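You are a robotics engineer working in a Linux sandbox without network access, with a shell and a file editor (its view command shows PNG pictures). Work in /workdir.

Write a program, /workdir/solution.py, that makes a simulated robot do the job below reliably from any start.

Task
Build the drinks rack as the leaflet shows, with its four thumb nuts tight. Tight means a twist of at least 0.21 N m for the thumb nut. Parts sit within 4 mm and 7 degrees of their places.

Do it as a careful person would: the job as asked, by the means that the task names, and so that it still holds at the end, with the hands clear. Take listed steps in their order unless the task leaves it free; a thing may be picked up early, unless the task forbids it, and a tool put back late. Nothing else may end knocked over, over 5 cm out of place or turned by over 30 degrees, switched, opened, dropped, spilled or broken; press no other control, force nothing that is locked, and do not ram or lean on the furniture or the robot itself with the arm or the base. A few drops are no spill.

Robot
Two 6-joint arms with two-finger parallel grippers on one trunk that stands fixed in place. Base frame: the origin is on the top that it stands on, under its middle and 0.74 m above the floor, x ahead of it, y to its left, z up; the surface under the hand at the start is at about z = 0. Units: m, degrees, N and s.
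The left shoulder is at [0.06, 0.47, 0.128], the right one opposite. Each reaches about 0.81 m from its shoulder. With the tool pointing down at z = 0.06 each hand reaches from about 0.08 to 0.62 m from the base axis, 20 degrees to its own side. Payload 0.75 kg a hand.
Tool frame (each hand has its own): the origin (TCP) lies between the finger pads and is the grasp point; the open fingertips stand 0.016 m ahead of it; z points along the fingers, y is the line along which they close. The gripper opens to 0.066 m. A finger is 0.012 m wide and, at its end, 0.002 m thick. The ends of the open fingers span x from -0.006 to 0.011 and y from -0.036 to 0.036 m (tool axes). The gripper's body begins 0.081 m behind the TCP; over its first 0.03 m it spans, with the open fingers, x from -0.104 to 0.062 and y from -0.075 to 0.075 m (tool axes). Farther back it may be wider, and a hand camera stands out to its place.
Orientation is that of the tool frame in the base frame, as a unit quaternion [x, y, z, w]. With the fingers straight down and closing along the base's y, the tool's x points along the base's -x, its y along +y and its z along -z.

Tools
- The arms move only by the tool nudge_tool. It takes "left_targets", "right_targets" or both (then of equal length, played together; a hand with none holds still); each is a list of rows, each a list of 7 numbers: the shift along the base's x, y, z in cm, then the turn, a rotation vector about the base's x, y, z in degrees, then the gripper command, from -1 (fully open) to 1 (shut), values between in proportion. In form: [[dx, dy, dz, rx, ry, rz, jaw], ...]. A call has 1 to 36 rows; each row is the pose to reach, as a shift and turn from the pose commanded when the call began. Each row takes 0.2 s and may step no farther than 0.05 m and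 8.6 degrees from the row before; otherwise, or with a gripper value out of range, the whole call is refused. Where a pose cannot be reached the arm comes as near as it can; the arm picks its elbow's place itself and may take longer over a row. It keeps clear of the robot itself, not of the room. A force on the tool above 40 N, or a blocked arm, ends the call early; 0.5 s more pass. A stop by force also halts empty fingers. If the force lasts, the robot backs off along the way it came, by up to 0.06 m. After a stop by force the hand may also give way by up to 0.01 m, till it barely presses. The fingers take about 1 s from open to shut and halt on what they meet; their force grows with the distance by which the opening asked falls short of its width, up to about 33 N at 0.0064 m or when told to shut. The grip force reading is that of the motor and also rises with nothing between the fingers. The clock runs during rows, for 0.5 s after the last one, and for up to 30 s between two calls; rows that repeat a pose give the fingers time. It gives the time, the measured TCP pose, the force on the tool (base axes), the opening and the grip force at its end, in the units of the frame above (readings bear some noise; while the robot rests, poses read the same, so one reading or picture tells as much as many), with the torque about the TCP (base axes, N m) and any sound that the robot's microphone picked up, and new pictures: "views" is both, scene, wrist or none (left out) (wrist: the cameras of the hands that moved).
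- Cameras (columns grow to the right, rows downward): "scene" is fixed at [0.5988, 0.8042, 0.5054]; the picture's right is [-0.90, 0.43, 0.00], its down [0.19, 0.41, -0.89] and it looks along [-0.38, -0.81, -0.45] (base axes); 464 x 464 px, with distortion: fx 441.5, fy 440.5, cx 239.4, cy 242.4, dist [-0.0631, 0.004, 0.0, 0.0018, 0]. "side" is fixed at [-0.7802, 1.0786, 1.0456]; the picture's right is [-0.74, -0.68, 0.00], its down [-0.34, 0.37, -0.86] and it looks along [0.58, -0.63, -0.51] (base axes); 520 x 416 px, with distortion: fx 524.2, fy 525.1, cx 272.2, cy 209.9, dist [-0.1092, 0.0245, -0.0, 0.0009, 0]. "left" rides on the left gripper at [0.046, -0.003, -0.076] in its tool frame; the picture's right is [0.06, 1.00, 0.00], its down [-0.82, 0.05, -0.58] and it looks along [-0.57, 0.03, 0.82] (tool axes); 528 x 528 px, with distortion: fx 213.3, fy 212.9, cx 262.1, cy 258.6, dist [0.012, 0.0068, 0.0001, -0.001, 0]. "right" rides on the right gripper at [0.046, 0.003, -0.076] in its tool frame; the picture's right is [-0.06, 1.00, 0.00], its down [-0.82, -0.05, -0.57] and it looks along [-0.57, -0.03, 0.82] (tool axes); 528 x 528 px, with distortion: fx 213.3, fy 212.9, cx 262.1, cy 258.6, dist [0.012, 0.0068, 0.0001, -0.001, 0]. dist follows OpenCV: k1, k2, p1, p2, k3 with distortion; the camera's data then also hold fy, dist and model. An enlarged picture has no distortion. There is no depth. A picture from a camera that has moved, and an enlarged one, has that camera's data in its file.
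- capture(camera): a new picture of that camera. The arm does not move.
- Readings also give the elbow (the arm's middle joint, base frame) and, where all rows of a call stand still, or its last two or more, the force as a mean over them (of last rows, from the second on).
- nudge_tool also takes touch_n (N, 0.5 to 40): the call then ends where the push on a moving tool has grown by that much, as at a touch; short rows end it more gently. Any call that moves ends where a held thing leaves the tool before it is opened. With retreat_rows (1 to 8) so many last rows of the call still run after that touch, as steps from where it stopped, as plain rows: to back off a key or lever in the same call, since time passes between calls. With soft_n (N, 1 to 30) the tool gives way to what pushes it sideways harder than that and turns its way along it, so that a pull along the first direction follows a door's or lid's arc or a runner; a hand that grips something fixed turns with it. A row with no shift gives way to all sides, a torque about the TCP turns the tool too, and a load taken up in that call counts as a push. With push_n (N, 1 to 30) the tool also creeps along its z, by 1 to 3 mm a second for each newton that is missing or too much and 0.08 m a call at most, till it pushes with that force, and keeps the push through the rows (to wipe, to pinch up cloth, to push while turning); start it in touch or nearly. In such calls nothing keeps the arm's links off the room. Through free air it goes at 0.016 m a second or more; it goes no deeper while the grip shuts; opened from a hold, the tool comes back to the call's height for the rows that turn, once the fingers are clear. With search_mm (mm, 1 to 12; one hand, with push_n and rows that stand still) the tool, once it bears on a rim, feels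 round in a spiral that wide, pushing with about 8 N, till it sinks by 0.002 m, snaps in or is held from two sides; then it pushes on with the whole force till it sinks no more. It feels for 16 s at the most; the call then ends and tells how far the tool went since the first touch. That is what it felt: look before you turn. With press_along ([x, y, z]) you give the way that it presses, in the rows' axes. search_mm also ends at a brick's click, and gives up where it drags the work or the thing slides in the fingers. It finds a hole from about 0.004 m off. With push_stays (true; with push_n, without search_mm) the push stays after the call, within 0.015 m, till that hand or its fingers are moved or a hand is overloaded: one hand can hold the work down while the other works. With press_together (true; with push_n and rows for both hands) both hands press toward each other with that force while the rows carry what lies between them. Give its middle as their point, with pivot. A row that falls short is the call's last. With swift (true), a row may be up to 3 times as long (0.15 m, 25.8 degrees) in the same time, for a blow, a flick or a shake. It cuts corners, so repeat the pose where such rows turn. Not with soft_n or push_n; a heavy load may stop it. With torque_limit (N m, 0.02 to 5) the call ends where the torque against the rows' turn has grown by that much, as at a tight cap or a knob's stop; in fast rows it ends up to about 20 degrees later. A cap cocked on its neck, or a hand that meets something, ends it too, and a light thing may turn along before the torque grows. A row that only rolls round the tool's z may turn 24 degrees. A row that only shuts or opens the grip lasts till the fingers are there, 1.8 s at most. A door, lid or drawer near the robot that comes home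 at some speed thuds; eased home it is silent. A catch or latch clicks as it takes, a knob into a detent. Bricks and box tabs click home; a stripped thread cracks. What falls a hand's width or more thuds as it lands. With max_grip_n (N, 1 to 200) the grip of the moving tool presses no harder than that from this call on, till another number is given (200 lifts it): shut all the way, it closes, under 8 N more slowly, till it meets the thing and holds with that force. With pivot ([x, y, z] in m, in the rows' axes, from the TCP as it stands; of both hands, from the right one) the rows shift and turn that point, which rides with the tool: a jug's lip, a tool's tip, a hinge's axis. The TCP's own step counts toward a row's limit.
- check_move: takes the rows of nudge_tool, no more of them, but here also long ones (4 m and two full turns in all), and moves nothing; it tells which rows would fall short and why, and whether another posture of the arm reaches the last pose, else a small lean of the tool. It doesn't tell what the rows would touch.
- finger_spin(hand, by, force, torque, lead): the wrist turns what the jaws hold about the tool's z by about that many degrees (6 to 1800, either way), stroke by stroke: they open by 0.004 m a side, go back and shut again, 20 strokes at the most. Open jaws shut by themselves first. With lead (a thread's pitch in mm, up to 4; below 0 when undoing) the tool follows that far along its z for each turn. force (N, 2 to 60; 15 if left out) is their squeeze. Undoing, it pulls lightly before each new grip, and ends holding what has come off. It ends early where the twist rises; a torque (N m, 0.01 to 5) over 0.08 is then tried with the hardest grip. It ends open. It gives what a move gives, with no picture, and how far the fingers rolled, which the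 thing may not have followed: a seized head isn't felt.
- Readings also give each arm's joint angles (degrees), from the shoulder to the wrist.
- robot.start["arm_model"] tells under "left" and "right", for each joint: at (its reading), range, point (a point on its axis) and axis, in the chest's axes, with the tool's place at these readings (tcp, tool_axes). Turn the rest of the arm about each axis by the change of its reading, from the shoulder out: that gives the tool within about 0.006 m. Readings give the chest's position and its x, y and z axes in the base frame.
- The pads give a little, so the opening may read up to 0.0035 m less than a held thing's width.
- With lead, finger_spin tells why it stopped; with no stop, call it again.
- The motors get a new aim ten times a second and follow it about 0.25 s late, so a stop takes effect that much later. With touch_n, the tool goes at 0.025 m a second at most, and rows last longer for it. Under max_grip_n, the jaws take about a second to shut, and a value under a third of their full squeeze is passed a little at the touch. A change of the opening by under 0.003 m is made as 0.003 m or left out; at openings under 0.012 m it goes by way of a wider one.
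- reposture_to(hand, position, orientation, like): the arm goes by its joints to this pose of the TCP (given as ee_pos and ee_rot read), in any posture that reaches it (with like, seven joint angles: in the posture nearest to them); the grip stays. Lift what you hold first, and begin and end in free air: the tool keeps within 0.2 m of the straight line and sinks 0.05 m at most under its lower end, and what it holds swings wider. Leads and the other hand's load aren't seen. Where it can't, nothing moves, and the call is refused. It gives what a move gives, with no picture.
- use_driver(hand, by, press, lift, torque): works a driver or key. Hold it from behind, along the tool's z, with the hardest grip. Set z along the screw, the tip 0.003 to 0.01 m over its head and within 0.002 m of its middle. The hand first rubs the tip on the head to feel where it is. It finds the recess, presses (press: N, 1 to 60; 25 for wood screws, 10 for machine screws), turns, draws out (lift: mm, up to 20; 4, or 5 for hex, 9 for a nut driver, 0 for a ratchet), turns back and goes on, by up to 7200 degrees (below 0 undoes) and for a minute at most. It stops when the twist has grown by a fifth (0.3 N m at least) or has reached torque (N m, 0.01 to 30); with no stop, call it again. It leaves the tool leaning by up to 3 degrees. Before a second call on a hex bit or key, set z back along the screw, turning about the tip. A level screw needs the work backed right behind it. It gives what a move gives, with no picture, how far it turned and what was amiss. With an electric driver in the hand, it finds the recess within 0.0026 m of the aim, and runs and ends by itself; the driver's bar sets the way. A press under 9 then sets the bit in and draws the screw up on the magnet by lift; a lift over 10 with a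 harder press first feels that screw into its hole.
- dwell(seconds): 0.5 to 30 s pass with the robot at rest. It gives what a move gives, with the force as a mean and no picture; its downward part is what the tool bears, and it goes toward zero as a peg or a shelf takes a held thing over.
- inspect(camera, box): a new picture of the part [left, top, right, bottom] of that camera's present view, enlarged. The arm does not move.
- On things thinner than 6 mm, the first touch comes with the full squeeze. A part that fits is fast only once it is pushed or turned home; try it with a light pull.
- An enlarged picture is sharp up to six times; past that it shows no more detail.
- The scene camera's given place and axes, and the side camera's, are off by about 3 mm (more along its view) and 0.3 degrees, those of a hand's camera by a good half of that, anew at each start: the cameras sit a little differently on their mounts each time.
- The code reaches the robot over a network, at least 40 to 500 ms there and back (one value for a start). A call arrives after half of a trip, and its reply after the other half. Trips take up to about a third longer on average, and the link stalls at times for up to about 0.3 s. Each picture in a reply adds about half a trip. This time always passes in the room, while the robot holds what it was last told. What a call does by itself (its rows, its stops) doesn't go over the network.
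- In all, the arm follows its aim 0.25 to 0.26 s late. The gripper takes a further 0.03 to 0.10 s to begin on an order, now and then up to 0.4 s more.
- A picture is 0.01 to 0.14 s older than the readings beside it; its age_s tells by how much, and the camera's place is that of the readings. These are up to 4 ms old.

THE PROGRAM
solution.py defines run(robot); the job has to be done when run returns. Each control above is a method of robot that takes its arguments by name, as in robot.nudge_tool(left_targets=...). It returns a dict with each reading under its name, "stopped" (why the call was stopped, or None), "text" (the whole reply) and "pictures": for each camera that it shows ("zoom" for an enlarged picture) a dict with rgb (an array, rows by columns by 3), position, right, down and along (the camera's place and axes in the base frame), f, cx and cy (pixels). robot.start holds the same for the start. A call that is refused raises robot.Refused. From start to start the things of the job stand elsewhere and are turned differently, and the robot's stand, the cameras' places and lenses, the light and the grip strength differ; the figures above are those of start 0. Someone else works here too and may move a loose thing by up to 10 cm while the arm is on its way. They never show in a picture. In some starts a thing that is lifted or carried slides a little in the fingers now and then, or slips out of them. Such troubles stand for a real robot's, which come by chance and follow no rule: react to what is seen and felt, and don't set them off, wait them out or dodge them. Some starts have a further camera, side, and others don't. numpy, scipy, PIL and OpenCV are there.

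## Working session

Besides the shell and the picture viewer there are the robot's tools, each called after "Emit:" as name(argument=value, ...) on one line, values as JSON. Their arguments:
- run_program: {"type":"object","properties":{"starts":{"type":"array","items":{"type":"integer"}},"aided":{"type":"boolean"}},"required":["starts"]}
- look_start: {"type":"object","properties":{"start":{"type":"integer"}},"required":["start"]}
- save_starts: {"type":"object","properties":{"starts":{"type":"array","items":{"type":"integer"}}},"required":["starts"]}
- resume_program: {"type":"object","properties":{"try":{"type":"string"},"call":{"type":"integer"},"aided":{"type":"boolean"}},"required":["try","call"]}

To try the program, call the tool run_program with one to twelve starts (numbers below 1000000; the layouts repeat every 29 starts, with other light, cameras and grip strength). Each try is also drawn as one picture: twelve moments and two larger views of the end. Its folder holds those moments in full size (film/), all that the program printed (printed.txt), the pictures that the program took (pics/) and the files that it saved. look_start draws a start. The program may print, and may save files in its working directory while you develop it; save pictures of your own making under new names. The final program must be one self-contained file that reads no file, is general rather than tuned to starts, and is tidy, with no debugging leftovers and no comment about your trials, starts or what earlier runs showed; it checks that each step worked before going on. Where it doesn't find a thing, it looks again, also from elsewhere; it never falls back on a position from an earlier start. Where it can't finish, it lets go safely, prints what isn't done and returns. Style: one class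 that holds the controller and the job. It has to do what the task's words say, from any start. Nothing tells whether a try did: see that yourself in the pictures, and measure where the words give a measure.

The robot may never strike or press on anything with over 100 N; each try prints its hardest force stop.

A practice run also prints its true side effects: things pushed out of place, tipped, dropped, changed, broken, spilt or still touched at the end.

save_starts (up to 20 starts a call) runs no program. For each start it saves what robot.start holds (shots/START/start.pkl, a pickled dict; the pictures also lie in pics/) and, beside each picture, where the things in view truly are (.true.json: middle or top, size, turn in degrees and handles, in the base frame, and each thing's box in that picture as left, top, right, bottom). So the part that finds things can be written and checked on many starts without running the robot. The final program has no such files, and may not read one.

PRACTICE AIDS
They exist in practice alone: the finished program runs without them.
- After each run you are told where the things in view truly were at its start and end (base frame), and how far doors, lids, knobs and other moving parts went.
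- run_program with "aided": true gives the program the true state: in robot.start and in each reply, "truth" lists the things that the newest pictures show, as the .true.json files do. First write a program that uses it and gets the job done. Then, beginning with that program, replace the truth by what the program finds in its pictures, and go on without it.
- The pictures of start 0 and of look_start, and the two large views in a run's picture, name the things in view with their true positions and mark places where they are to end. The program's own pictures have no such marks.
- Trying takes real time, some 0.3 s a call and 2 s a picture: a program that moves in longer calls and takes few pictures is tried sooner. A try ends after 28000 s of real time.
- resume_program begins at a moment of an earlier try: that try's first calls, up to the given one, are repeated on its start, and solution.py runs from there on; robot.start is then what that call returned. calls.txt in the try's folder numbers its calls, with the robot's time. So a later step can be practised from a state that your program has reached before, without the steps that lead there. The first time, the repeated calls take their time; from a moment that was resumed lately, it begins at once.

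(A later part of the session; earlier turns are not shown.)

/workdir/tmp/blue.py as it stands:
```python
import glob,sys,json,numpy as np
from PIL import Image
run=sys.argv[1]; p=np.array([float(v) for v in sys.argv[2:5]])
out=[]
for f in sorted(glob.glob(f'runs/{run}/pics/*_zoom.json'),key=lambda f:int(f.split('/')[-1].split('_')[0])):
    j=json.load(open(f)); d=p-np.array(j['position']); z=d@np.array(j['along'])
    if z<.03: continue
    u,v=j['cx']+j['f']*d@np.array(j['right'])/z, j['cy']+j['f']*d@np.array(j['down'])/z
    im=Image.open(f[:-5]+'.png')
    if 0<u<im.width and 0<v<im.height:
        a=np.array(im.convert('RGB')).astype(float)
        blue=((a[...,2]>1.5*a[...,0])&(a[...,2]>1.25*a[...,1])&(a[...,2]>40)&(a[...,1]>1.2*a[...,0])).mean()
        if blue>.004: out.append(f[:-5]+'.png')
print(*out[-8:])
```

View /workdir/runs/067_start256/film.png

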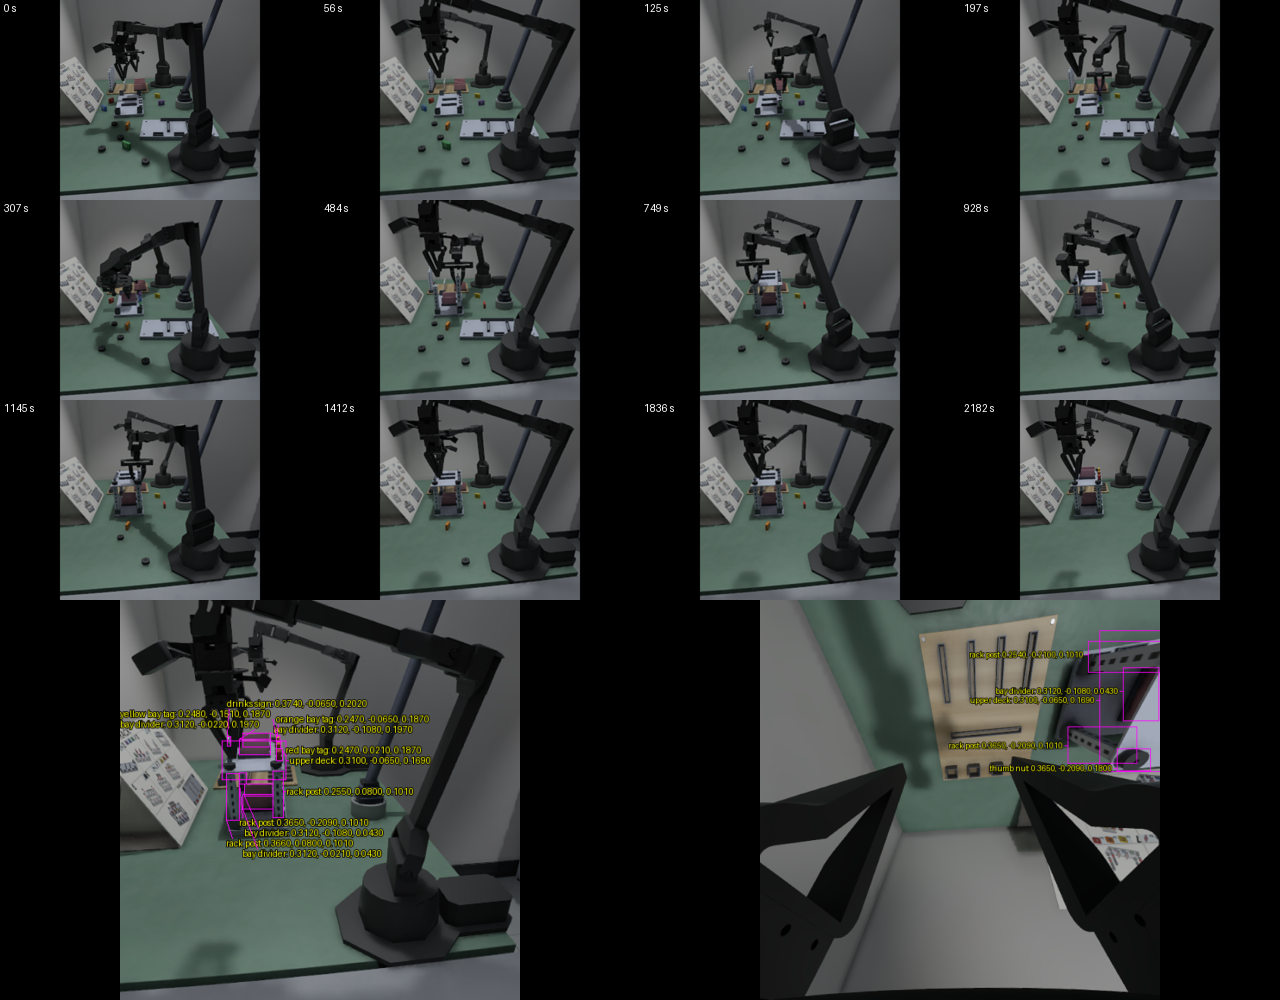

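```bash
cd /workdir && grep -n "def " dev/core.py dev/search.py dev/skills.py dev/plan.py | cut -c1-140; sed -n '/def grip_nut/,$p' dev/skills.py; cat dev/devlog.py
```

```text
dev/core.py:21:def doubts(across, height, tilt, yaw):
dev/core.py:26:def name_of(item):
dev/core.py:30:def middle_of(thing):
dev/core.py:34:def carry_over(T, centre):
dev/core.py:43:    def wake_up(self, robot):
dev/core.py:56:    def log(self, *a):
dev/core.py:61:    def new_states(self, deviations):
dev/core.py:67:    def new_arm(self, name):
dev/core.py:75:    def new_thing(self, kind, T=None, deviations=np.zeros(6), parent=None):
dev/core.py:84:    def things(self):
dev/core.py:88:    def known(self, thing):
dev/core.py:91:    def believe(self, thing, T, deviations, parent=None, frame=None):
dev/core.py:97:    def loosen(self, thing, deviations, frame=None):
dev/core.py:102:    def lose(self, thing, fallen=False):
dev/core.py:107:    def distrust(thing):
dev/core.py:111:    def held(self, arm):
dev/core.py:115:    def holds(arm):
dev/core.py:118:    def where(self, thing):
dev/core.py:123:    def family(self, thing):
dev/core.py:128:    def stand(arm):
dev/core.py:131:    def frames(self, arm, q):
dev/core.py:135:    def posture(self, arm, T, margin=0.):
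dev/core.py:144:    def sensitivity(self, thing, centre):
dev/core.py:160:    def camera_pose(picture):
dev/core.py:164:    def camera(self, arm, tool=None):
dev/core.py:167:    def photograph(self, arm, points=None, border=.012):
dev/core.py:190:    def fade(self, arm):
dev/core.py:199:    def other(self, arm):
dev/core.py:202:    def scene(self, arm, tool=None):
dev/core.py:212:    def compare(self, view, thing):
dev/core.py:227:    def accept(self, fit):
dev/core.py:239:    def measure(self, view, thing, guesses=(), least=.6, count=12, enough=1.):
dev/core.py:258:    def take_readings(self, reply):
dev/core.py:267:    def reposture(self, arm, q):
dev/core.py:278:    def trail_terms(q, direction):
dev/core.py:282:    def resting_aim(self, arm, q=None):
dev/core.py:288:    def targets(origin, postures, opening):
dev/core.py:294:    def play(self, arm, aims, **options):
dev/core.py:333:    def follow(self, arm, path, push=None, free=True):
dev/search.py:13:def tint(colours):
dev/search.py:17:def nearest_colour(tints):
dev/search.py:22:def skin(kind):
dev/search.py:40:def with_spots(tints, width):
dev/search.py:47:def misfit(looks, expected):
dev/search.py:54:def support(clue, kind, places, axes, slack):
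dev/search.py:71:    def tints(self, view):
dev/search.py:84:    def plate_guesses(self, view, colours, kind):
dev/search.py:110:    def deck_guesses(self, view, colours):
dev/search.py:144:    def clues(self, view, thing):
dev/search.py:159:    def tumbled_guess(self, thing, clues):
dev/search.py:193:    def marked_poses(self, clue):
dev/search.py:215:    def suppose(self, thing, view, T, deviations):
dev/search.py:225:    def find_plates(self, view, colours):
dev/search.py:250:    def expected(self, view):
dev/search.py:257:    def part_guesses(self, view, colours, thing):
dev/search.py:289:    def in_the_open(self, thing):
dev/search.py:295:    def corners(self, thing):
dev/search.py:298:    def find_part(self, arm, thing, T):
dev/search.py:319:    def seen(self, arm, tool, target):
dev/search.py:329:    def track(self, view, plate):
dev/search.py:346:    def look_round(self, arm):
dev/search.py:377:    def find_leaflet(self, view):
dev/skills.py:33:    def travel(self, arm, q, corners=None):
dev/skills.py:49:    def park(self, arm):
dev/skills.py:54:    def glide(self, arm, T, step=.008, push=None, free=True):
dev/skills.py:63:    def miss(self, arm, T, point):
dev/skills.py:68:    def line_up(self, arm, T, back, point, within=.7 * MM, turned=.8 * DEG, short=np.inf):
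dev/skills.py:79:    def set_fingers(self, arm, opening):
dev/skills.py:85:    def go_and_see(self, arm, targets, distance, tilts=(0, 20, 40), liking=lambda sight: 0):
dev/skills.py:103:    def watch(self, arm, thing, *more, earlier=()):
dev/skills.py:109:        def liking(sight):
dev/skills.py:115:    def nearest_arm(self, point):
dev/skills.py:118:    def seek(self, thing):
dev/skills.py:146:    def scan(self, arm):
dev/skills.py:154:    def hunt(self, thing, clues):
dev/skills.py:179:    def survey(self, wanted, thorough=False):
dev/skills.py:181:        def found():
dev/skills.py:205:    def letter_is_upright(self, view, tag):
dev/skills.py:215:    def orient(self, view, thing):
dev/skills.py:235:    def examine(self, thing):
dev/skills.py:251:    def gauge(self, arm, thing, view=None):
dev/skills.py:265:    def trace_post(self, arm, post):
dev/skills.py:280:    def surroundings(self, parent, slot):
dev/skills.py:288:    def take_aim(self, eye, arm, thing, parent, near):
dev/skills.py:307:    def locate(self, arm, thing):
dev/skills.py:320:    def approach(self, arm, thing, grip):
dev/skills.py:330:    def move_aside(self, thing):
dev/skills.py:356:    def take(self, arm, thing, grip):
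dev/skills.py:381:    def pick(self, arm, thing, grip):
dev/skills.py:390:    def hand_over(self, thing, plan):
dev/skills.py:407:    def let_go(self, arm):
dev/skills.py:412:    def lower(self, arm, thing):
dev/skills.py:420:    def end_on(self, arm, hover):
dev/skills.py:432:    def put(self, arm, thing, parent, slot):
dev/skills.py:438:        def tool(height):
dev/skills.py:441:        def miss():
dev/skills.py:444:        def short():
dev/skills.py:492:    def sits(thing, slot):
dev/skills.py:497:    def confirm(self, thing, eye=None):
dev/skills.py:524:    def roll(self, arm, angle, step=6 * DEG, **options):
dev/skills.py:532:    def wrist_torque(self, arm):
dev/skills.py:535:    def grip_nut(self, arm, nut):
dev/skills.py:537:        def tool(height):
dev/skills.py:542:        def miss():
dev/skills.py:568:    def wrench(self, arm, nut):
dev/skills.py:594:    def tighten(self, arm, nut):
dev/plan.py:5:def finger_points():
dev/plan.py:42:def hand_balls(opening, load=None):
dev/plan.py:48:def pad_height(tilt):
dev/plan.py:53:def grips_for(kind):
dev/plan.py:69:def loose_grips(kind, T, floor, square=True):
dev/plan.py:97:def hull_points(form):
dev/plan.py:107:def awkwardness(q):
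dev/plan.py:113:def hands_apart(first, second):
dev/plan.py:129:def shortest_way(spans, joined):
dev/plan.py:147:    def furnish(self):
dev/plan.py:157:    def balls(self, arm, q, opening, load=None):
dev/plan.py:163:    def load(self, arm):
dev/plan.py:167:    def obstacles(self, arm, ignore=(), both=True):
dev/plan.py:188:    def gap(balls, room):
dev/plan.py:202:    def guard_gap(self, arm, q, opening):
dev/plan.py:210:    def clearance(self, arm, q, room, opening, load=None):
dev/plan.py:224:    def line(self, arm, start, end, step=.01, margin=0.):
dev/plan.py:234:    def between(a, b, step):
dev/plan.py:239:    def detours(self, arm, goal):
dev/plan.py:259:    def route(self, arm, goal, margins=(.022, .015, .010)):
dev/plan.py:264:        def free(q):
dev/plan.py:269:        def joined(a, b):
dev/plan.py:285:    def eased(self, arm, T, most=25):
dev/plan.py:294:    def strain(self, arm, T, kind):
dev/plan.py:305:    def fits(self, arm, T, grip, room):
dev/plan.py:315:    def options(self, thing, places, grips):
dev/plan.py:321:    def plan(self, thing, goals):
dev/plan.py:328:        def clear(option, place):
dev/plan.py:335:        def best_clear(options, count):
dev/plan.py:359:    def stopover(self, thing, takes, puts, clear, best):
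dev/plan.py:374:    def handover(self, thing, takes, puts, clear, halt):
dev/plan.py:392:    def meeting(self, thing, *hands):
dev/plan.py:407:    def floor(self, point):
dev/plan.py:417:    def pinch(self, thing):
dev/plan.py:427:        def halts(*upward):
dev/plan.py:447:    def refuge(self, arm, thing):
dev/plan.py:456:    def halts(self, thing, rest=None):
    def grip_nut(self, arm, nut):
        """Takes hold of a nut on its stud, with the wrist turned back. False if it didn't show there."""
        def tool(height):
            foot = self.where(nut)[:3, 3] + max(NUT_SEAT + 2 * MM - nut.T[2, 3], 0) * UP
            axes = pointing(np.arctan2(*(foot - arm.shoulder)[1::-1]), 0) @ spin(2, -SWEEP / 2)
            return pose(foot + (height + .0125) * UP - axes @ (OFF_AXIS, 0, PAD[2]), axes)

        def miss():
            return self.miss(arm, tool(0), PAD)[:3]

        arm.opening = NUT_SPAN
        if np.linalg.norm(miss()) > .03:
            self.travel(arm, self.posture(arm, self.eased(arm, tool(.04))))
            self.glide(arm, tool(.015))
        else:
            if miss()[2] < -2 * MM:
                self.glide(arm, raised(self.where(arm), .015), free=False)
            self.roll(arm, -SWEEP / 2, 16 * DEG)
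        self.loosen(self.base, doubts(.8, 0, 0, .2))
        self.loosen(nut, doubts(.3, .4, .5, 0))
        if not self.measure(self.photograph(arm, self.corners(nut), .02), nut, least=.45):
            self.let_go(arm)
            self.confirm(nut, arm)
            return False
        highest = 4 * MM if nut.T[2, 3] > NUT_SEAT + MM else 2.5 * MM
        if np.hypot(*miss()[:2]) > 1.5 * MM or not -2.5 * MM < miss()[2] < highest:
            self.line_up(arm, tool(0), UP, PAD, 1.2 * MM, 2 * DEG, 1.8 * MM)
        self.set_fingers(arm, 0)
        if nut.T[2, 3] > NUT_SEAT + 4.5 * MM:
            self.glide(arm, raised(self.where(arm), -1.5 * MM), push=-4 * UP)
        self.log('  SCREW height', round(nut.T[2, 3] * 1000 - FLOOR, 2), 'miss', self.miss(arm, tool(0), PAD) * U, arm.width, arm.squeeze)
        return True

    def wrench(self, arm, nut):
        """One stroke on a gripped nut; gives the highest twist that it bore.

        Near the deck the wrist goes in small steps, as its torque is only read well at rest."""
        slack = (nut.T[2, 3] - NUT_SEAT - .6 * MM) / PITCH * 2 * np.pi
        start, width, twists = arm.q[5], arm.width, [0]
        while arm.q[5] < SWEEP / 2 - 5 * DEG and self.holds(arm) and arm.width > width - MM:
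            free = min(start + slack, SWEEP / 2)
            if len(twists) > 1 and twists[-1] < .07 and free > arm.q[5] + 20 * DEG:
                if not self.roll(arm, free, torque_limit=.1):
                    slack = 0
                    continue
                arm.idle.append(self.wrist_torque(arm))
            else:
                self.roll(arm, arm.q[5] + (12 if twists[-1] < .07 else 6 if twists[-1] < .18 else 4) * DEG)
            twists.append(self.wrist_torque(arm) - np.median(arm.idle))
            if twists[-1] > TIGHT - .05:
                self.take_readings(self.robot.dwell(seconds=.5))
                twists[-1] = (twists[-1] + self.wrist_torque(arm) - np.median(arm.idle)) / 2
            self.log('    twist', round((arm.q[5] - start) / DEG), round(twists[-1], 3), arm.width, np.round(self.reply[arm.name + '_ft_force'], 0), round(np.median(arm.idle), 3))
            if twists[-1] > TIGHT or max(twists[:-2], default=0) > max(.18, *twists[-2:]):
                break
        nut.T = raised(nut.T, -PITCH * (arm.q[5] - start) / (2 * np.pi))
        self.set_fingers(arm, NUT_SPAN)
        return max(twists)

    def tighten(self, arm, nut):
        """Runs a nut down its stud and pulls it tight: to the aim, or several times as hard as the fingers can."""
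        surplus = 0
        for _ in range(18):
            if self.grip_nut(arm, nut):
                most = self.wrench(arm, nut)
                surplus += max(most - ASKED, 0)
                if (most > TIGHT or surplus > .15) and nut.T[2, 3] < NUT_SEAT + 1.5 * MM:
                    self.let_go(arm)
                    return
        raise RuntimeError('a nut does not get tight')
"""Development logging mix-in."""
from job import *
import pickle,time,os
from PIL import Image
np.set_printoptions(precision=2,suppress=True,linewidth=200)
U=np.array([1000]*3+[1/DEG]*3)
def draw(view,*edges):
    im=(255*(view.rgb/255.)**.7).astype(np.uint8).copy()
    for e in edges:
        for k,u in enumerate(getattr(e,'at',e.pixels)):
            ok=hasattr(e,'found') and e.found[k]
            cv2.circle(im,tuple(np.round(u*16).astype(int).tolist()),14,(0,255,0) if ok else (255,0,0),-1,cv2.LINE_AA,4)
    return im
class Log:
    out=None; npic=0; save_fits=True
    def say(s,*a):
        if s.out is None: s.out=open('out.txt','w',buffering=1)
        print(f"{s.reply['time_s']:6.1f} #{getattr(s.robot,'calls',0)}",*a,file=s.out)
    def log(s,what,*a):
        if what=='picture': a[0].rgb=a[1]['rgb']
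        elif what=='measure':
            view,thing,fit=a
            if not hasattr(view,'n'): s.npic+=1; view.n=s.npic; view.edges=[]
            view.edges.append(fit.edge)
            if fit.count>=12:
                s.say(f'  pic{view.n}',view.arm.name,thing.kind,f'score {fit.score:.2f} n {fit.count} surprise {fit.surprise:.1f}',fit.step*U,'' if fit.good else 'REJECT')
            if s.save_fits: Image.fromarray(draw(view,*view.edges)).save(f'fit{view.n:03d}.jpg',quality=88)
        elif what=='reply':
            arm,r=a
            extra=[l for l in r['text'].split('\n') if l and not l.startswith(('time_s','left_','right_','chest','left joints','right joints','stopped in','head pan')) and 'joints allow' not in l]
            if r['stopped'] or extra: s.say('  REPLY',arm.name,r['stopped'],extra)
            th=s.held(arm) if hasattr(s,'held') else None
            if th is not None and getattr(s,'spying',0):
                tr=[t for t in s.robot.r.inspect(camera=arm.name,box=[100,20,428,348]).get('truth',[]) if th.kind in t['name']]; s.robot.calls+=1
                T=s.where(arm); c=apply(s.where(th),(th.shape.low+th.shape.high)/2)
                if tr:
                    t=min(tr,key=lambda t:np.linalg.norm(np.array(t['centre'])-c)); s.say('     true in hand',apply(inverse(T),t['centre'])*1000,'tilt',t['tilt'],'w',arm.width,'z',round(t['centre'][2]*1000))
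        elif what=='check':
            th=a[0]; T=s.where(th); c=apply(T,(th.shape.low+th.shape.high)/2)
            tr=[t for t in getattr(s.robot,'truth',[]) if th.kind in t['name']]
            if tr:
                t=min(tr,key=lambda t:np.linalg.norm(np.array(t['centre'])-c))
                s.say('  TRUTH',th.kind,'est-true',(c-t['centre'])*1000,'yaw',round((np.degrees(np.arctan2(T[1,0],T[0,0]))-t['yaw']+45)%90-45,1),'tilt',round(np.degrees(np.arccos(min(1,T[2,2]))),1),t.get('tilt'))
        elif what=='step': s.save()
        elif what.startswith('TROUBLE') and not isinstance(a[0],RuntimeError): s.say(what,'ODD',repr(a[0]),''.join(__import__('traceback').format_exception(a[0])))
        elif what=='trail':
            arm,q,d=a
            if getattr(s,'verbose',0): s.say('  trail',arm.name,untwist(links(arm.q)[6]@inverse(links(q)[6]),links(q)[6][:3,3])*U,d,arm.trail[:,1]/DEG)
        else: s.say(what,*a)

class Spy:
    """Passes calls on to the robot and keeps the newest truth."""
    def __init__(s,robot): s.r=robot; s.start=robot.start; s.Refused=robot.Refused; s.truth=robot.start.get('truth',[]); s.calls=0
    def __getattr__(s,name):
        f=getattr(s.r,name)
        def call(**k):
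            r=f(**k); s.calls+=1
            if name=='inspect' and 'truth' in r: s.truth=r['truth']
            return r
        return call
def _save(s):
    n=s.robot.calls+getattr(s,'offset',0); s.say('SAVED',n)
    pickle.dump({k:v for k,v in vars(s).items() if k not in('robot','out','grips','troubles')}|{'reply':{k:v for k,v in s.reply.items() if k!='pictures'}},open(f'state{n}.pkl','wb'))
def _load(s,path):
    vars(s).update(pickle.load(open(path,'rb'))); vars(s).setdefault('caution',0); vars(s).setdefault('deck_home',None); s.offset=int(path.split('state')[-1][:-4])
    if len(s.steps)==20:
        s.steps.insert(9,Record(kind='check',parent=s.base,slot=np.eye(4),thing=None,done=s.steps[9].done)); s.steps.append(Record(kind='check',parent=s.deck,slot=np.eye(4),thing=None,done=False))
    for st in s.steps: vars(st).setdefault('tries',0)
    for a in s.arms: vars(a).setdefault('casts',[])
    for t in s.everything:
        t.shape=SHAPES[t.kind]; vars(t).setdefault('errand',None); vars(t).setdefault('fallen',False)
        if t.last is not None and t.last.ndim==1: t.last=pose(t.last)
Log.save=_save; Log.restore=_load
def resumed(cls,robot,path):
    s=cls.__new__(cls); s.robot=Spy(robot); s.restore(path); s.troubles=(RuntimeError,robot.Refused); s.grips={k:grips_for(k) for k in DEPTH}
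    return s
def _peek(s,point,name,half=22):
    p=s.robot.start['pictures'].get('scene') or s.robot.capture(camera='scene')['pictures']['scene']
    u=apply(inverse(s.camera_pose(p)),point); u=u[:2]/u[2]; u=u*(1-.063*(u@u))*p['f']+[p['cx'],p['cy']]
    x,y=np.clip(u,half,463-half).astype(int).tolist()
    Image.fromarray(s.robot.inspect(camera='scene',box=[x-half,y-half,x+half,y+half])['pictures']['zoom']['rgb']).save(name+'.png')
Log.peek=_peek
```

Emit:
save_starts(starts=[252,253,254,255,256,257,258,259,260,261,262,263])

```text
shots/252: start.pkl, pics/000_scene.true.json, pics/000_right.true.json, pics/000_left.true.json, pics/000_side.true.json
shots/253: start.pkl, pics/000_scene.true.json, pics/000_right.true.json, pics/000_left.true.json, pics/000_side.true.json
shots/254: start.pkl, pics/000_scene.true.json, pics/000_right.true.json, pics/000_left.true.json, pics/000_side.true.json
shots/255: start.pkl, pics/000_scene.true.json, pics/000_right.true.json, pics/000_left.true.json, pics/000_side.true.json
shots/256: start.pkl, pics/000_scene.true.json, pics/000_right.true.json, pics/000_left.true.json, pics/000_side.true.json
shots/257: start.pkl, pics/000_scene.true.json, pics/000_right.true.json, pics/000_left.true.json, pics/000_side.true.json
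shots/258: start.pkl, pics/000_scene.true.json, pics/000_right.true.json, pics/000_left.true.json, pics/000_side.true.json
shots/259: start.pkl, pics/000_scene.true.json, pics/000_right.true.json, pics/000_left.true.json, pics/000_side.true.json
shots/260: start.pkl, pics/000_scene.true.json, pics/000_right.true.json, pics/000_left.true.json, pics/000_side.true.json
shots/261: start.pkl, pics/000_scene.true.json, pics/000_right.true.json, pics/000_left.true.json, pics/000_side.true.json
shots/262: start.pkl, pics/000_scene.true.json, pics/000_right.true.json, pics/000_left.true.json, pics/000_side.true.json
shots/263: start.pkl, pics/000_scene.true.json, pics/000_right.true.json, pics/000_left.true.json, pics/000_side.true.json
```

```bash
cd /workdir && sed -n 40,125p dev/core.py; sed -n 255,358p dev/core.py; sed -n 1,117p dev/skills.py; sed -n 488,534p dev/skills.py; sed -n 325,345p dev/search.py; sed -n 145,156p dev/plan.py
```

```text
class Core:
    def wake_up(self, robot):
        self.robot = robot
        self.everything, self.caution = [], 0
        self.doubt = np.zeros((0, 0))
        self.left, self.right = self.arms = [self.new_arm(name) for name in ('left', 'right')]
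        self.take_readings(robot.start)
        for arm in self.arms:
            picture = robot.start['pictures'][arm.name]
            arm.mount = inverse(pose(arm.shoulder) @ links(arm.q)[6]) @ self.camera_pose(picture)
            arm.lens = Record(f=picture['f'], centre=np.array([picture['cx'], picture['cy']]),
                              size=len(picture['rgb']))
            arm.seen_at = arm.q

    def log(self, *a):
        pass

    # ------------------------------------------------------------ what is believed

    def new_states(self, deviations):
        start = len(self.doubt)
        self.doubt = np.pad(self.doubt, (0, len(deviations)))
        self.doubt[start:, start:] = np.diag(deviations ** 2)
        return np.arange(start, len(self.doubt))

    def new_arm(self, name):
        start = self.robot.start
        shoulder = np.add(start['chest position'], start['arm_model'][name]['point'][1])
        return Record(name=name, kind='arm', shoulder=shoulder, shape=SHAPES['grasp'], T=None, aim=None, rest=None,
                      lost=True, errors=np.zeros(len(ARM_DOUBT)), states=self.new_states(ARM_DOUBT), opening=FULL_OPEN,
                      fingers_seen=False, casts=[], idle=[.07], trail=TRAIL.copy(),
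                      trail_doubt=np.array([np.diag(row ** 2) for row in TRAIL_DOUBT]))

    def new_thing(self, kind, T=None, deviations=np.zeros(6), parent=None):
        thing = Record(kind=kind, shape=SHAPES[kind], states=self.new_states(np.zeros(6)), parent=None, T=None,
                       last=None, errand=None, fallen=False)
        self.everything.append(thing)
        if T is not None:
            self.believe(thing, T, deviations, parent)
        return thing

    @property
    def things(self):
        """The things whose place is known."""
        return [thing for thing in self.everything if self.known(thing)]

    def known(self, thing):
        return thing is None or thing.kind == 'arm' or thing.T is not None and self.known(thing.parent)

    def believe(self, thing, T, deviations, parent=None, frame=None):
        """Sets a thing at T in its parent, forgetting what was known of its pose."""
        thing.T, thing.parent = T, parent
        self.doubt[thing.states] = self.doubt[:, thing.states] = 0
        self.loosen(thing, deviations, frame)

    def loosen(self, thing, deviations, frame=None):
        """Adds to the doubt on a thing's pose; the deviations hold in frame (the parent's axes at the thing)."""
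        A = carry_over(inverse(thing.T) @ (pose(thing.T[:3, 3]) if frame is None else frame), np.zeros(3))
        self.doubt[np.ix_(thing.states, thing.states)] += A * deviations ** 2 @ A.T

    def lose(self, thing, fallen=False):
        thing.last, thing.T, thing.parent = self.where(thing), None, None
        thing.fallen |= bool(fallen)

    @staticmethod
    def distrust(thing):
        """Drops where a fallen part seemed to lie, so that it is sought anew from where it fell."""
        thing.T, thing.parent, thing.fallen = None, None, True

    def held(self, arm):
        return next((thing for thing in self.things if thing.parent is arm), None)

    @staticmethod
    def holds(arm):
        return max(arm.grip.width - 4.5 * MM, MM) < arm.width < arm.grip.width + 3 * MM

    def where(self, thing):
        if thing is None:
            return np.eye(4)
        return self.frames(thing, thing.q)[6] if thing.kind == 'arm' else self.where(thing.parent) @ thing.T

    def family(self, thing):
        """The thing with all that stands on it, or an arm with what it holds."""
        return [thing] + [t for child in self.things if child.parent is thing for t in self.family(child)]

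    # ------------------------------------------------------------ moving

    def take_readings(self, reply):
        for arm in self.arms:
            axes = Rotation.from_quat(reply[arm.name + '_ee_rot']).as_matrix()
            q = joints_for(pose(np.array(reply[arm.name + '_ee_pos']) - arm.shoulder, axes))
            arm.q = arm.q if q is None else q
            arm.width = reply[arm.name + '_gripper_width']
            arm.squeeze = reply[arm.name + '_finger_force']  # LOG
        self.reply = reply

    def reposture(self, arm, q):
        """Goes to q by an absolute command, after which the commanded pose is known again."""
        T = pose(arm.shoulder) @ links(q)[6]
        mirror = -1 if arm is self.left else 1
        like = np.array([mirror * q[0], q[1], 0, q[2] + np.pi / 2, mirror * q[3], q[4], mirror * q[5]]) / DEG
        self.take_readings(self.robot.reposture_to(
            hand=arm.name, position=T[:3, 3].tolist(), orientation=Rotation.from_matrix(T[:3, :3]).as_quat().tolist(),
            like=like.tolist()))
        arm.aim, arm.rest, arm.lost = q, q, False

    @staticmethod
    def trail_terms(q, direction):
        torque = gravity(q)
        return np.c_[np.ones(6), direction, direction * np.abs(torque), torque - [0, 3, 3.8, 0, 0, 0]]

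    def resting_aim(self, arm, q=None):
        """The command that holds the arm at q, or where it is, with no joint straining against its friction."""
        q = arm.q if q is None else q
        return q + (arm.trail * self.trail_terms(q, np.zeros(6))).sum(1)

    @staticmethod
    def targets(origin, postures, opening):
        """Rows for the robot's tools: the shifts and turns from the posture origin to the postures."""
        origin = links(origin)[6]
        return [[*(100 * (T - origin)[:3, 3]).tolist(), *(turn_of(T @ inverse(origin)) / DEG).tolist(),
                 1 - 2 * opening / FULL_OPEN] for T in (links(q)[6] for q in postures)]

    def play(self, arm, aims, **options):
        """Sends the commanded postures as rows. False if the arm was stopped on its way."""
        if arm.aim is None:
            arm.aim, arm.lost = self.resting_aim(arm), True
        rows, last = [], arm.aim
        for aim in aims:
            count, widest = 1, 8 * DEG if (aim - last)[:5].any() else 22 * DEG
            while True:
                poses = [links(last + (aim - last) * k / count)[6] for k in range(count + 1)]
                steps = np.array([np.r_[(b - a)[:3, 3], turn_of(b @ inverse(a))] for a, b in zip(poses, poses[1:])])
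                size = max(np.linalg.norm(steps[:, :3], axis=1).max() / .045,
                           np.linalg.norm(steps[:, 3:], axis=1).max() / widest)
                if size < 1:
                    break
                count = int(count * size) + 1
            rows += [last + (aim - last) * (k + 1) / count for k in range(count)]
            last = aim
        while rows:
            targets = list(takewhile(lambda row: np.linalg.norm(row[3:6]) < 160,
                                     self.targets(arm.aim, rows[:36], arm.opening)))
            reply = self.robot.nudge_tool(**{arm.name + '_targets': targets}, views='none', **options)
            self.take_readings(reply)
            arm.aim, rows = rows[len(targets) - 1], rows[len(targets):]
            self.log('reply', arm, reply)
            stopped = reply['stopped'] or 'out of reach' in reply['text']
            if "robot's body" in reply['text']:
                self.caution = min(self.caution + 3 * MM, 15 * MM)
            if stopped:
                arm.aim = None
                self.take_readings(self.robot.dwell(seconds=1))
                arm.rest = self.resting_aim(arm)
            thing = self.held(arm)
            if thing is not None and not self.holds(arm):
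                self.lose(thing, fallen=True)
                raise RuntimeError(f'the {name_of(thing)} slipped out of the fingers')
            if stopped:
                return False
        return True

    def follow(self, arm, path, push=None, free=True):
        """Moves through the postures of path, leading each joint by what it is expected to trail.

        With push, the tool presses with that force at the end."""
        start, last, aims, direction = arm.q, arm.q, [], np.zeros(6)
        for q in path:
            direction = np.clip(direction + (q - last) / (.04 * DEG), -1, 1)
            terms, last = self.trail_terms(q, direction), q
            aims.append(q + (arm.trail * terms).sum(1))
        if push is not None:
            lead = jacobian(last)[:3].T @ push / STIFFNESS
            aims += [aims[-1] + lead * share for share in (.5, 1, 1)]
        arm.rest = self.resting_aim(arm, last)
        if not self.play(arm, aims):
            return False
        if push is not None:
            arm.rest = self.resting_aim(arm)
        elif free:
            self.log('trail', arm, last, direction)
            for j in np.flatnonzero(np.abs(direction) == 1):
                doubt = arm.trail_doubt[j]
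                doubt[0, 0] += (.04 * DEG) ** 2 + (.25 * DEG) ** 2 * min(np.abs(last - start).sum(), 1)
                gain = doubt @ terms[j] / (terms[j] @ doubt @ terms[j] + (.1 * DEG) ** 2)
                arm.trail[j] += gain * np.clip(last[j] - arm.q[j], -3 * DEG, 3 * DEG)
                doubt -= np.outer(gain, terms[j] @ doubt)
        return True
from search import *
U = np.array([1000] * 3 + [1 / DEG] * 3)

# ---------------------------------------------------------------- figures for looking and handling

# Doubt on a part's pose between the pads, and what is added to it because the part may slide there.
GRIPPED = np.array([1 * MM, .35 * MM, 1.3 * MM, .6 * DEG, 1.7 * DEG, .9 * DEG])
SLIDING = np.array([3 * MM, .1 * MM, 4 * MM, .15 * DEG, 5 * DEG, .15 * DEG])
SEATED = doubts(1, 1, 1.5, 1.5)
# Tool poses from which the left hand (and, mirrored, the right) looks over the table: place, yaw and tilt.
LOOKOUTS = (((.34, .38, .32), 0, 0), ((.29, .14, .30), -30, 5), ((.36, .12, .26), -90, 10), ((.20, .10, .30), -70, 0),
            ((.24, .24, .30), -160, -5), ((.22, .28, .32), 0, -10), ((.44, .30, .27), -10, 5), ((.34, .44, .30), 70, 0))
# Where (mm, in its own axes) the tool may stand before a grip, in the order of liking.
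STAND_OFFS = ((-15, 0, -70), (0, 0, -70), (15, 0, -60), (0, 0, -45), (0, 0, -30), (0, 25, -70), (0, -25, -70),
              (-35, 0, -70), (35, 0, -70), (0, 0, -110))
SIGHT = spin(1, -12 * DEG)[:, 2]
# Flat parts show badly to the hand that holds them, so the other hand looks at their face: its axis.
FACES = dict(divider=1, sign=0, deck=2, **{colour: 0 for colour in TAG_COLOURS})
# Poses that look much the same as the true one: half turns (axis, height of their centre in mm) and shifts.
ALIKE = {kind: [twist(np.r_[0, 0, 0, np.pi * np.eye(3)[axis]], height * MM * UP) for axis, height in turns]
         for kind, turns in dict(nut=[(0, 10)], post=[(0, 70), (0, 80), (0, 90)], deck=[(2, 0)], divider=[(0, 25)],
                                 sign=[(0, 30), (1, 30), (2, 0)], **{c: [(0, 15)] for c in TAG_COLOURS}).items()}
ALIKE['post'] += [pose(.02 * UP), pose(-.02 * UP)]
# Thumb nuts: the height of one that bears on the deck, its thread's pitch, the wrist's sweep in a stroke,
# the twist (N m) that is asked for, and the rise in the wrist's torque that is aimed at.
NUT_SPAN, OFF_AXIS = NUT_WIDTH + .02, 2.5 * MM
NUT_SEAT, PITCH, SWEEP, ASKED, TIGHT = (FLOOR - 1.2) * MM, 1 * MM, 290 * DEG, .21, .31


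class Skills(Search):
    # ------------------------------------------------------------ guided moves

    def travel(self, arm, q, corners=None):
        """Takes the arm to the posture q through free air, by the given corners or by a way that it finds."""
        if arm.lost or arm.aim is None:
            with suppress(self.robot.Refused):
                self.reposture(arm, arm.q)
        if corners is None and q is not None:
            corners = self.route(arm, q)
        if corners is None:
            raise RuntimeError('there is no clear way')
        path, step = [arm.q], .04 if self.held(arm) is None else .028
        for corner in corners:
            path += self.between(path[-1], corner, step)
        if (not self.follow(arm, path[1:-1] + [q + share * (path[-2] - q) for share in (.4, .12, 0)])
                and np.linalg.norm((q - arm.q) * JOINT_REACH) > .025):
            raise RuntimeError('the arm was stopped on its way')

    def park(self, arm):
        q = self.posture(arm, pose(arm.shoulder + (.24, -.03 * np.sign(arm.shoulder[1]), .19), pointing(0, 0)))
        if np.abs(q - arm.q).max() > .1:
            self.travel(arm, q)

    def glide(self, arm, T, step=.008, push=None, free=True):
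        """Takes the tool straight to T, or leaned as little as it takes to get there."""
        T = self.eased(arm, T)
        path = None if T is None else self.line(arm, self.where(arm), T, step)
        if path is None:
            raise RuntimeError('a place is out of reach')
        if not self.follow(arm, path, push, free) and free and push is None:
            raise RuntimeError('the hand was stopped on its way')

    def miss(self, arm, T, point):
        """How far a point (in the tool's frame) and the tool's axes are from where they are with the tool at T."""
        now = self.where(arm)
        return np.r_[apply(now, point) - apply(T, point), turn_of(now @ inverse(T))]

    def line_up(self, arm, T, back, point, within=.7 * MM, turned=.8 * DEG, short=np.inf):
        """Nears T from the side of back in short steps, so that no joint turns round, until it ends in line."""
        for attempt in range(3):
            for distance in (.015, .010, .005, 0)[attempt == 0:]:
                self.glide(arm, pose(distance * back) @ T)
            miss = self.miss(arm, self.eased(arm, T), point)
            self.log('  lined up', miss * U)
            if (np.linalg.norm(np.cross(miss[:3], back)) < within and np.linalg.norm(miss[3:]) < turned
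                    and abs(miss[:3] @ back) < short):
                return

    def set_fingers(self, arm, opening):
        arm.opening = float(np.clip(opening, 0, FULL_OPEN))
        self.play(arm, [self.resting_aim(arm) if arm.rest is None else arm.rest] * 6)

    # ------------------------------------------------------------ looking

    def go_and_see(self, arm, targets, distance, tilts=(0, 20, 40), liking=lambda sight: 0):
        """Takes a free hand to where its camera sees some things or points best, from a direction that is liked."""
        centre = np.mean([(t if isinstance(t, np.ndarray) else self.corners(t)).mean(0) for t in targets], 0)
        room, choices = self.obstacles(arm), []
        for yaw, tilt, away in product(range(0, 360, 20), tilts, distance * np.array([1, 1.3, 1.65, 2.1])):
            axes = pointing(yaw * DEG, tilt * DEG)
            T = pose(centre - axes @ (away * SIGHT + arm.mount[:3, 3]), axes)
            q = self.posture(arm, T, 3 * DEG)
            if q is not None and self.clearance(arm, q, room, FULL_OPEN) > .03:
                sight = np.mean([self.seen(arm, T, target) for target in targets]) + liking(axes @ SIGHT)
                choices.append((1.3 * sight - away - .3 * (away > 2 * distance) - .02 * np.abs(q - arm.q).sum(), q))
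        for _, q in sorted(choices, key=lambda choice: -choice[0])[:3]:
            arm.opening = FULL_OPEN
            if (corners := self.route(arm, q, [.022])) is not None:
                self.travel(arm, q, corners)
                return True
        return False

    def watch(self, arm, thing, *more, earlier=()):
        """Takes a free hand to where it sees a thing from the side: before its face, or else unlike earlier cameras."""
        corners = self.corners(thing)
        face = self.where(thing)[:3, FACES[thing.kind]] if thing.kind in FACES else np.zeros(3)
        used = [unit(corners.mean(0) - camera[:3, 3]) for camera in earlier]

        def liking(sight):
            facing = sight @ face if thing.kind == 'sign' else abs(sight @ face)
            return (.2 if used else .8) * facing - 3 * sum(max(sight @ way - .75, 0) for way in used)

        return self.go_and_see(arm, [thing, *more], .12 + .45 * np.ptp(corners, axis=0).max(), (12, 25, 38, 50), liking)

    def nearest_arm(self, point):
        return self.left if point[1] > 0 else self.right

        self.let_go(arm)
        self.confirm(thing, None if eye is arm and thing.kind in FACES else eye)

    @staticmethod
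    def sits(thing, slot):
        off = untwist(inverse(slot) @ thing.T, middle_of(thing))
        return (max(np.hypot(*off[:2]), off[2]) < 3.2 * MM
                and np.linalg.norm(off[3:5] if thing.kind == 'nut' else off[3:]) < 6 * DEG)

    def confirm(self, thing, eye=None):
        """Makes sure that a thing sits where it is believed to; looks from elsewhere before it says otherwise."""
        parent, slot, seen = thing.parent, thing.T, None
        nearest = self.nearest_arm(self.where(thing)[:3, 3])
        for attempt, eye in list(enumerate((eye, nearest, self.other(nearest))))[eye is None:]:
            self.believe(thing, slot, SEATED, parent)
            if attempt:
                self.park(self.other(eye))
                if not self.watch(eye, thing):
                    continue
            view = self.photograph(eye, self.corners(thing), .03)
            if parent is not None:
                self.track(view, parent)
            if self.measure(view, thing, [raised(slot, .005)] * (thing.kind in FACES)):
                seen = thing.T
                self.log('check', thing)
                self.log('  placed', untwist(inverse(slot) @ thing.T, middle_of(thing)) * U)
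                if parent is None or self.sits(thing, slot):
                    return
        if seen is None:
            self.lose(thing, fallen=True)
        else:
            self.believe(thing, seen, SEATED, parent)
        raise RuntimeError(f'the {name_of(thing)} does not sit in its place')

    # ------------------------------------------------------------ nuts

    def roll(self, arm, angle, step=6 * DEG, **options):
        """Turns the wrist until it reads angle, nodding so that a gripped nut stays in place. False if stopped."""
        aim, nod = arm.rest if arm.aim is None else arm.aim, OFF_AXIS / HAND * (arm.opening == 0)
        arm.rest = np.r_[arm.rest[:5], angle]
        angles = np.linspace(arm.q[5], angle, int(abs(angle - arm.q[5]) / step) + 2)[1:]
        aims = [np.r_[aim[:4], aim[4] + nod * (np.cos(aim[5]) - np.cos(a)), a] for a in angles]
        return self.play(arm, aims, **options)

    def wrist_torque(self, arm):
        return -self.where(arm)[:3, 2] @ self.reply[arm.name + '_ft_torque']

        depth = cast(shapes, points / points[:, 2:], UP)[0]
        framed = ((pixels > .02) & (pixels < (.98, .85))).all(1) & (points[:, 2] > .02)
        return np.mean(framed & (depth > points[:, 2] - .015))

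    def track(self, view, plate):
        """Measures a plate; where the picture shows plainly that it has been pushed, looks for it nearby."""
        whole = plate.parent or plate
        if whole is not plate:
            self.measure(view, whole, least=.5, count=60)
        if self.measure(view, plate, count=60) or not plate.astray:
            return
        self.loosen(whole, doubts(7, 0, 0, 2.5))
        guesses = [whole.T @ pose((x, y, 0), spin(2, yaw * DEG))
                   for x, y, yaw in product((0, -.022, .022), (0, -.022, .022), (0, -7, 7))]
        self.log('ASTRAY', plate.kind)
        wide = self.photograph(view.arm)
        if not (self.measure(wide, whole, least=.5, count=100)
                or self.measure(wide, whole, guesses[1:], least=.55, count=100, enough=.65)):
            raise RuntimeError(f'the {plate.kind} is not where it was')
        self.measure(view, plate, count=60)

    # ------------------------------------------------------------ keeping clear

    def furnish(self):
        for arm in self.arms:
            self.new_thing('housing', pose(arm.shoulder * [1, 1, 0]))
        for kind, place in (('pedestal', self.left.shoulder), ('pedestal', self.right.shoulder), ('foot', UP)):
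            for k in range(4):
                self.new_thing(kind, pose(place * [1, 1, 0], spin(2, k * np.pi / 4)))
        self.new_thing('mast', pose(MAST_FOOT * UP, spin(1, -MAST_LEAN)))
        self.random = np.random.default_rng(0)
        self.grips = {kind: grips_for(kind) for kind in DEPTH}
```

```bash
cd /workdir && cat shots/256/pics/000_scene.true.json | head -60; python3 tmp/blue.py 067_start256 0.247 -0.065 0.033
```

```text
{"time_s": 0.0, "things": [{"name": "upper deck", "centre": [0.09, 0.261, 0.015], "size": [0.324, 0.15, 0.03], "yaw": 172.0, "tilt": 0, "foot_top_z": [0.0, 0.03], "box": [184, 273, 369, 326]}, {"name": "rack post", "centre": [0.445, -0.303, 0.091], "size": [0.02, 0.02, 0.166], "yaw": -90.0, "tilt": 0, "foot_top_z": [0.008, 0.174], "box": [110, 159, 123, 209]}, {"name": "bay divider", "centre": [0.245, -0.312, 0.033], "size": [0.005, 0.08, 0.05], "yaw": -90.0, "tilt": 0, "foot_top_z": [0.008, 0.058], "box": [172, 194, 199, 208]}, {"name": "rack post", "centre": [0.445, -0.361, 0.091], "size": [0.02, 0.02, 0.166], "yaw": -90.0, "tilt": 0, "foot_top_z": [0.008, 0.174], "box": [114, 155, 125, 203]}, {"name": "bay divider", "centre": [0.245, -0.364, 0.033], "size": [0.005, 0.08, 0.05], "yaw": -90.0, "tilt": 0, "foot_top_z": [0.008, 0.058], "box": [172, 190, 198, 195]}, {"name": "rack post", "centre": [0.445, -0.419, 0.091], "size": [0.02, 0.02, 0.166], "yaw": -90.0, "tilt": 0, "foot_top_z": [0.008, 0.174], "box": [117, 152, 127, 198]}, {"name": "bay divider", "centre": [0.245, -0.416, 0.033], "size": [0.005, 0.08, 0.05], "yaw": -90.0, "tilt": 0, "foot_top_z": [0.008, 0.058], "box": [173, 185, 197, 191]}, {"name": "rack post", "centre": [0.445, -0.477, 0.091], "size": [0.02, 0.02, 0.166], "yaw": -90.0, "tilt": 0, "foot_top_z": [0.008, 0.174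], "box": [119, 148, 128, 193]}, {"name": "bay divider", "centre": [0.245, -0.468, 0.033], "size": [0.005, 0.08, 0.05], "yaw": -90.0, "tilt": 0, "foot_top_z": [0.008, 0.058], "box": [173, 181, 196, 186]}, {"name": "red bay tag", "centre": [0.424, -0.125, 0.015], "size": [0.036, 0.012, 0.03], "yaw": -126.0, "tilt": 0, "foot_top_z": [0.0, 0.03], "box": [112, 226, 125, 241]}, {"name": "orange bay tag", "centre": [0.311, 0.212, 0.015], "size": [0.036, 0.012, 0.03], "yaw": -106.0, "tilt": 0, "foot_top_z": [0.0, 0.03], "box": [151, 281, 163, 304]}, {"name": "yellow bay tag", "centre": [0.136, -0.168, 0.015], "size": [0.036, 0.012, 0.03], "yaw": 150.0, "tilt": 0, "foot_top_z": [0.0, 0.03], "box": [219, 216, 233, 229]}, {"name": "green bay tag", "centre": [0.31, 0.366, 0.015], "size": [0.036, 0.012, 0.03], "yaw": -39.0, "tilt": 0, "foot_top_z": [0.0, 0.03], "box": [143, 326, 165, 350]}, {"name": "blue bay tag", "centre": [0.45, -0.008, 0.015], "size": [0.036, 0.012, 0.03], "yaw": 135.0, "tilt": 0, "foot_top_z": [0.0, 0.03], "box": [95, 243, 110, 259]}, {"name": "purple bay tag", "centre": [0.126, -0.044, 0.015], "size": [0.036, 0.012, 0.03], "yaw": -172.0, "tilt": 0, "foot_top_z": [0.0, 0.03], "box": [228, 232, 243, 246]}, {"name": "drinks sign", "centre": [0.355, -0.39, 0.038], "size": [0.15, 0.005, 0.06], "yaw": -90.0, "tilt": 0, "foot_top_z": [0.008, 0.068], "box": [147, 182, 153, 209]}]}runs/067_start256/pics/468_zoom.png runs/067_start256/pics/470_zoom.png runs/067_start256/pics/479_zoom.png runs/067_start256/pics/498_zoom.png runs/067_start256/pics/501_zoom.png runs/067_start256/pics/516_zoom.png runs/067_start256/pics/521_zoom.png runs/067_start256/pics/1440_zoom.png
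```

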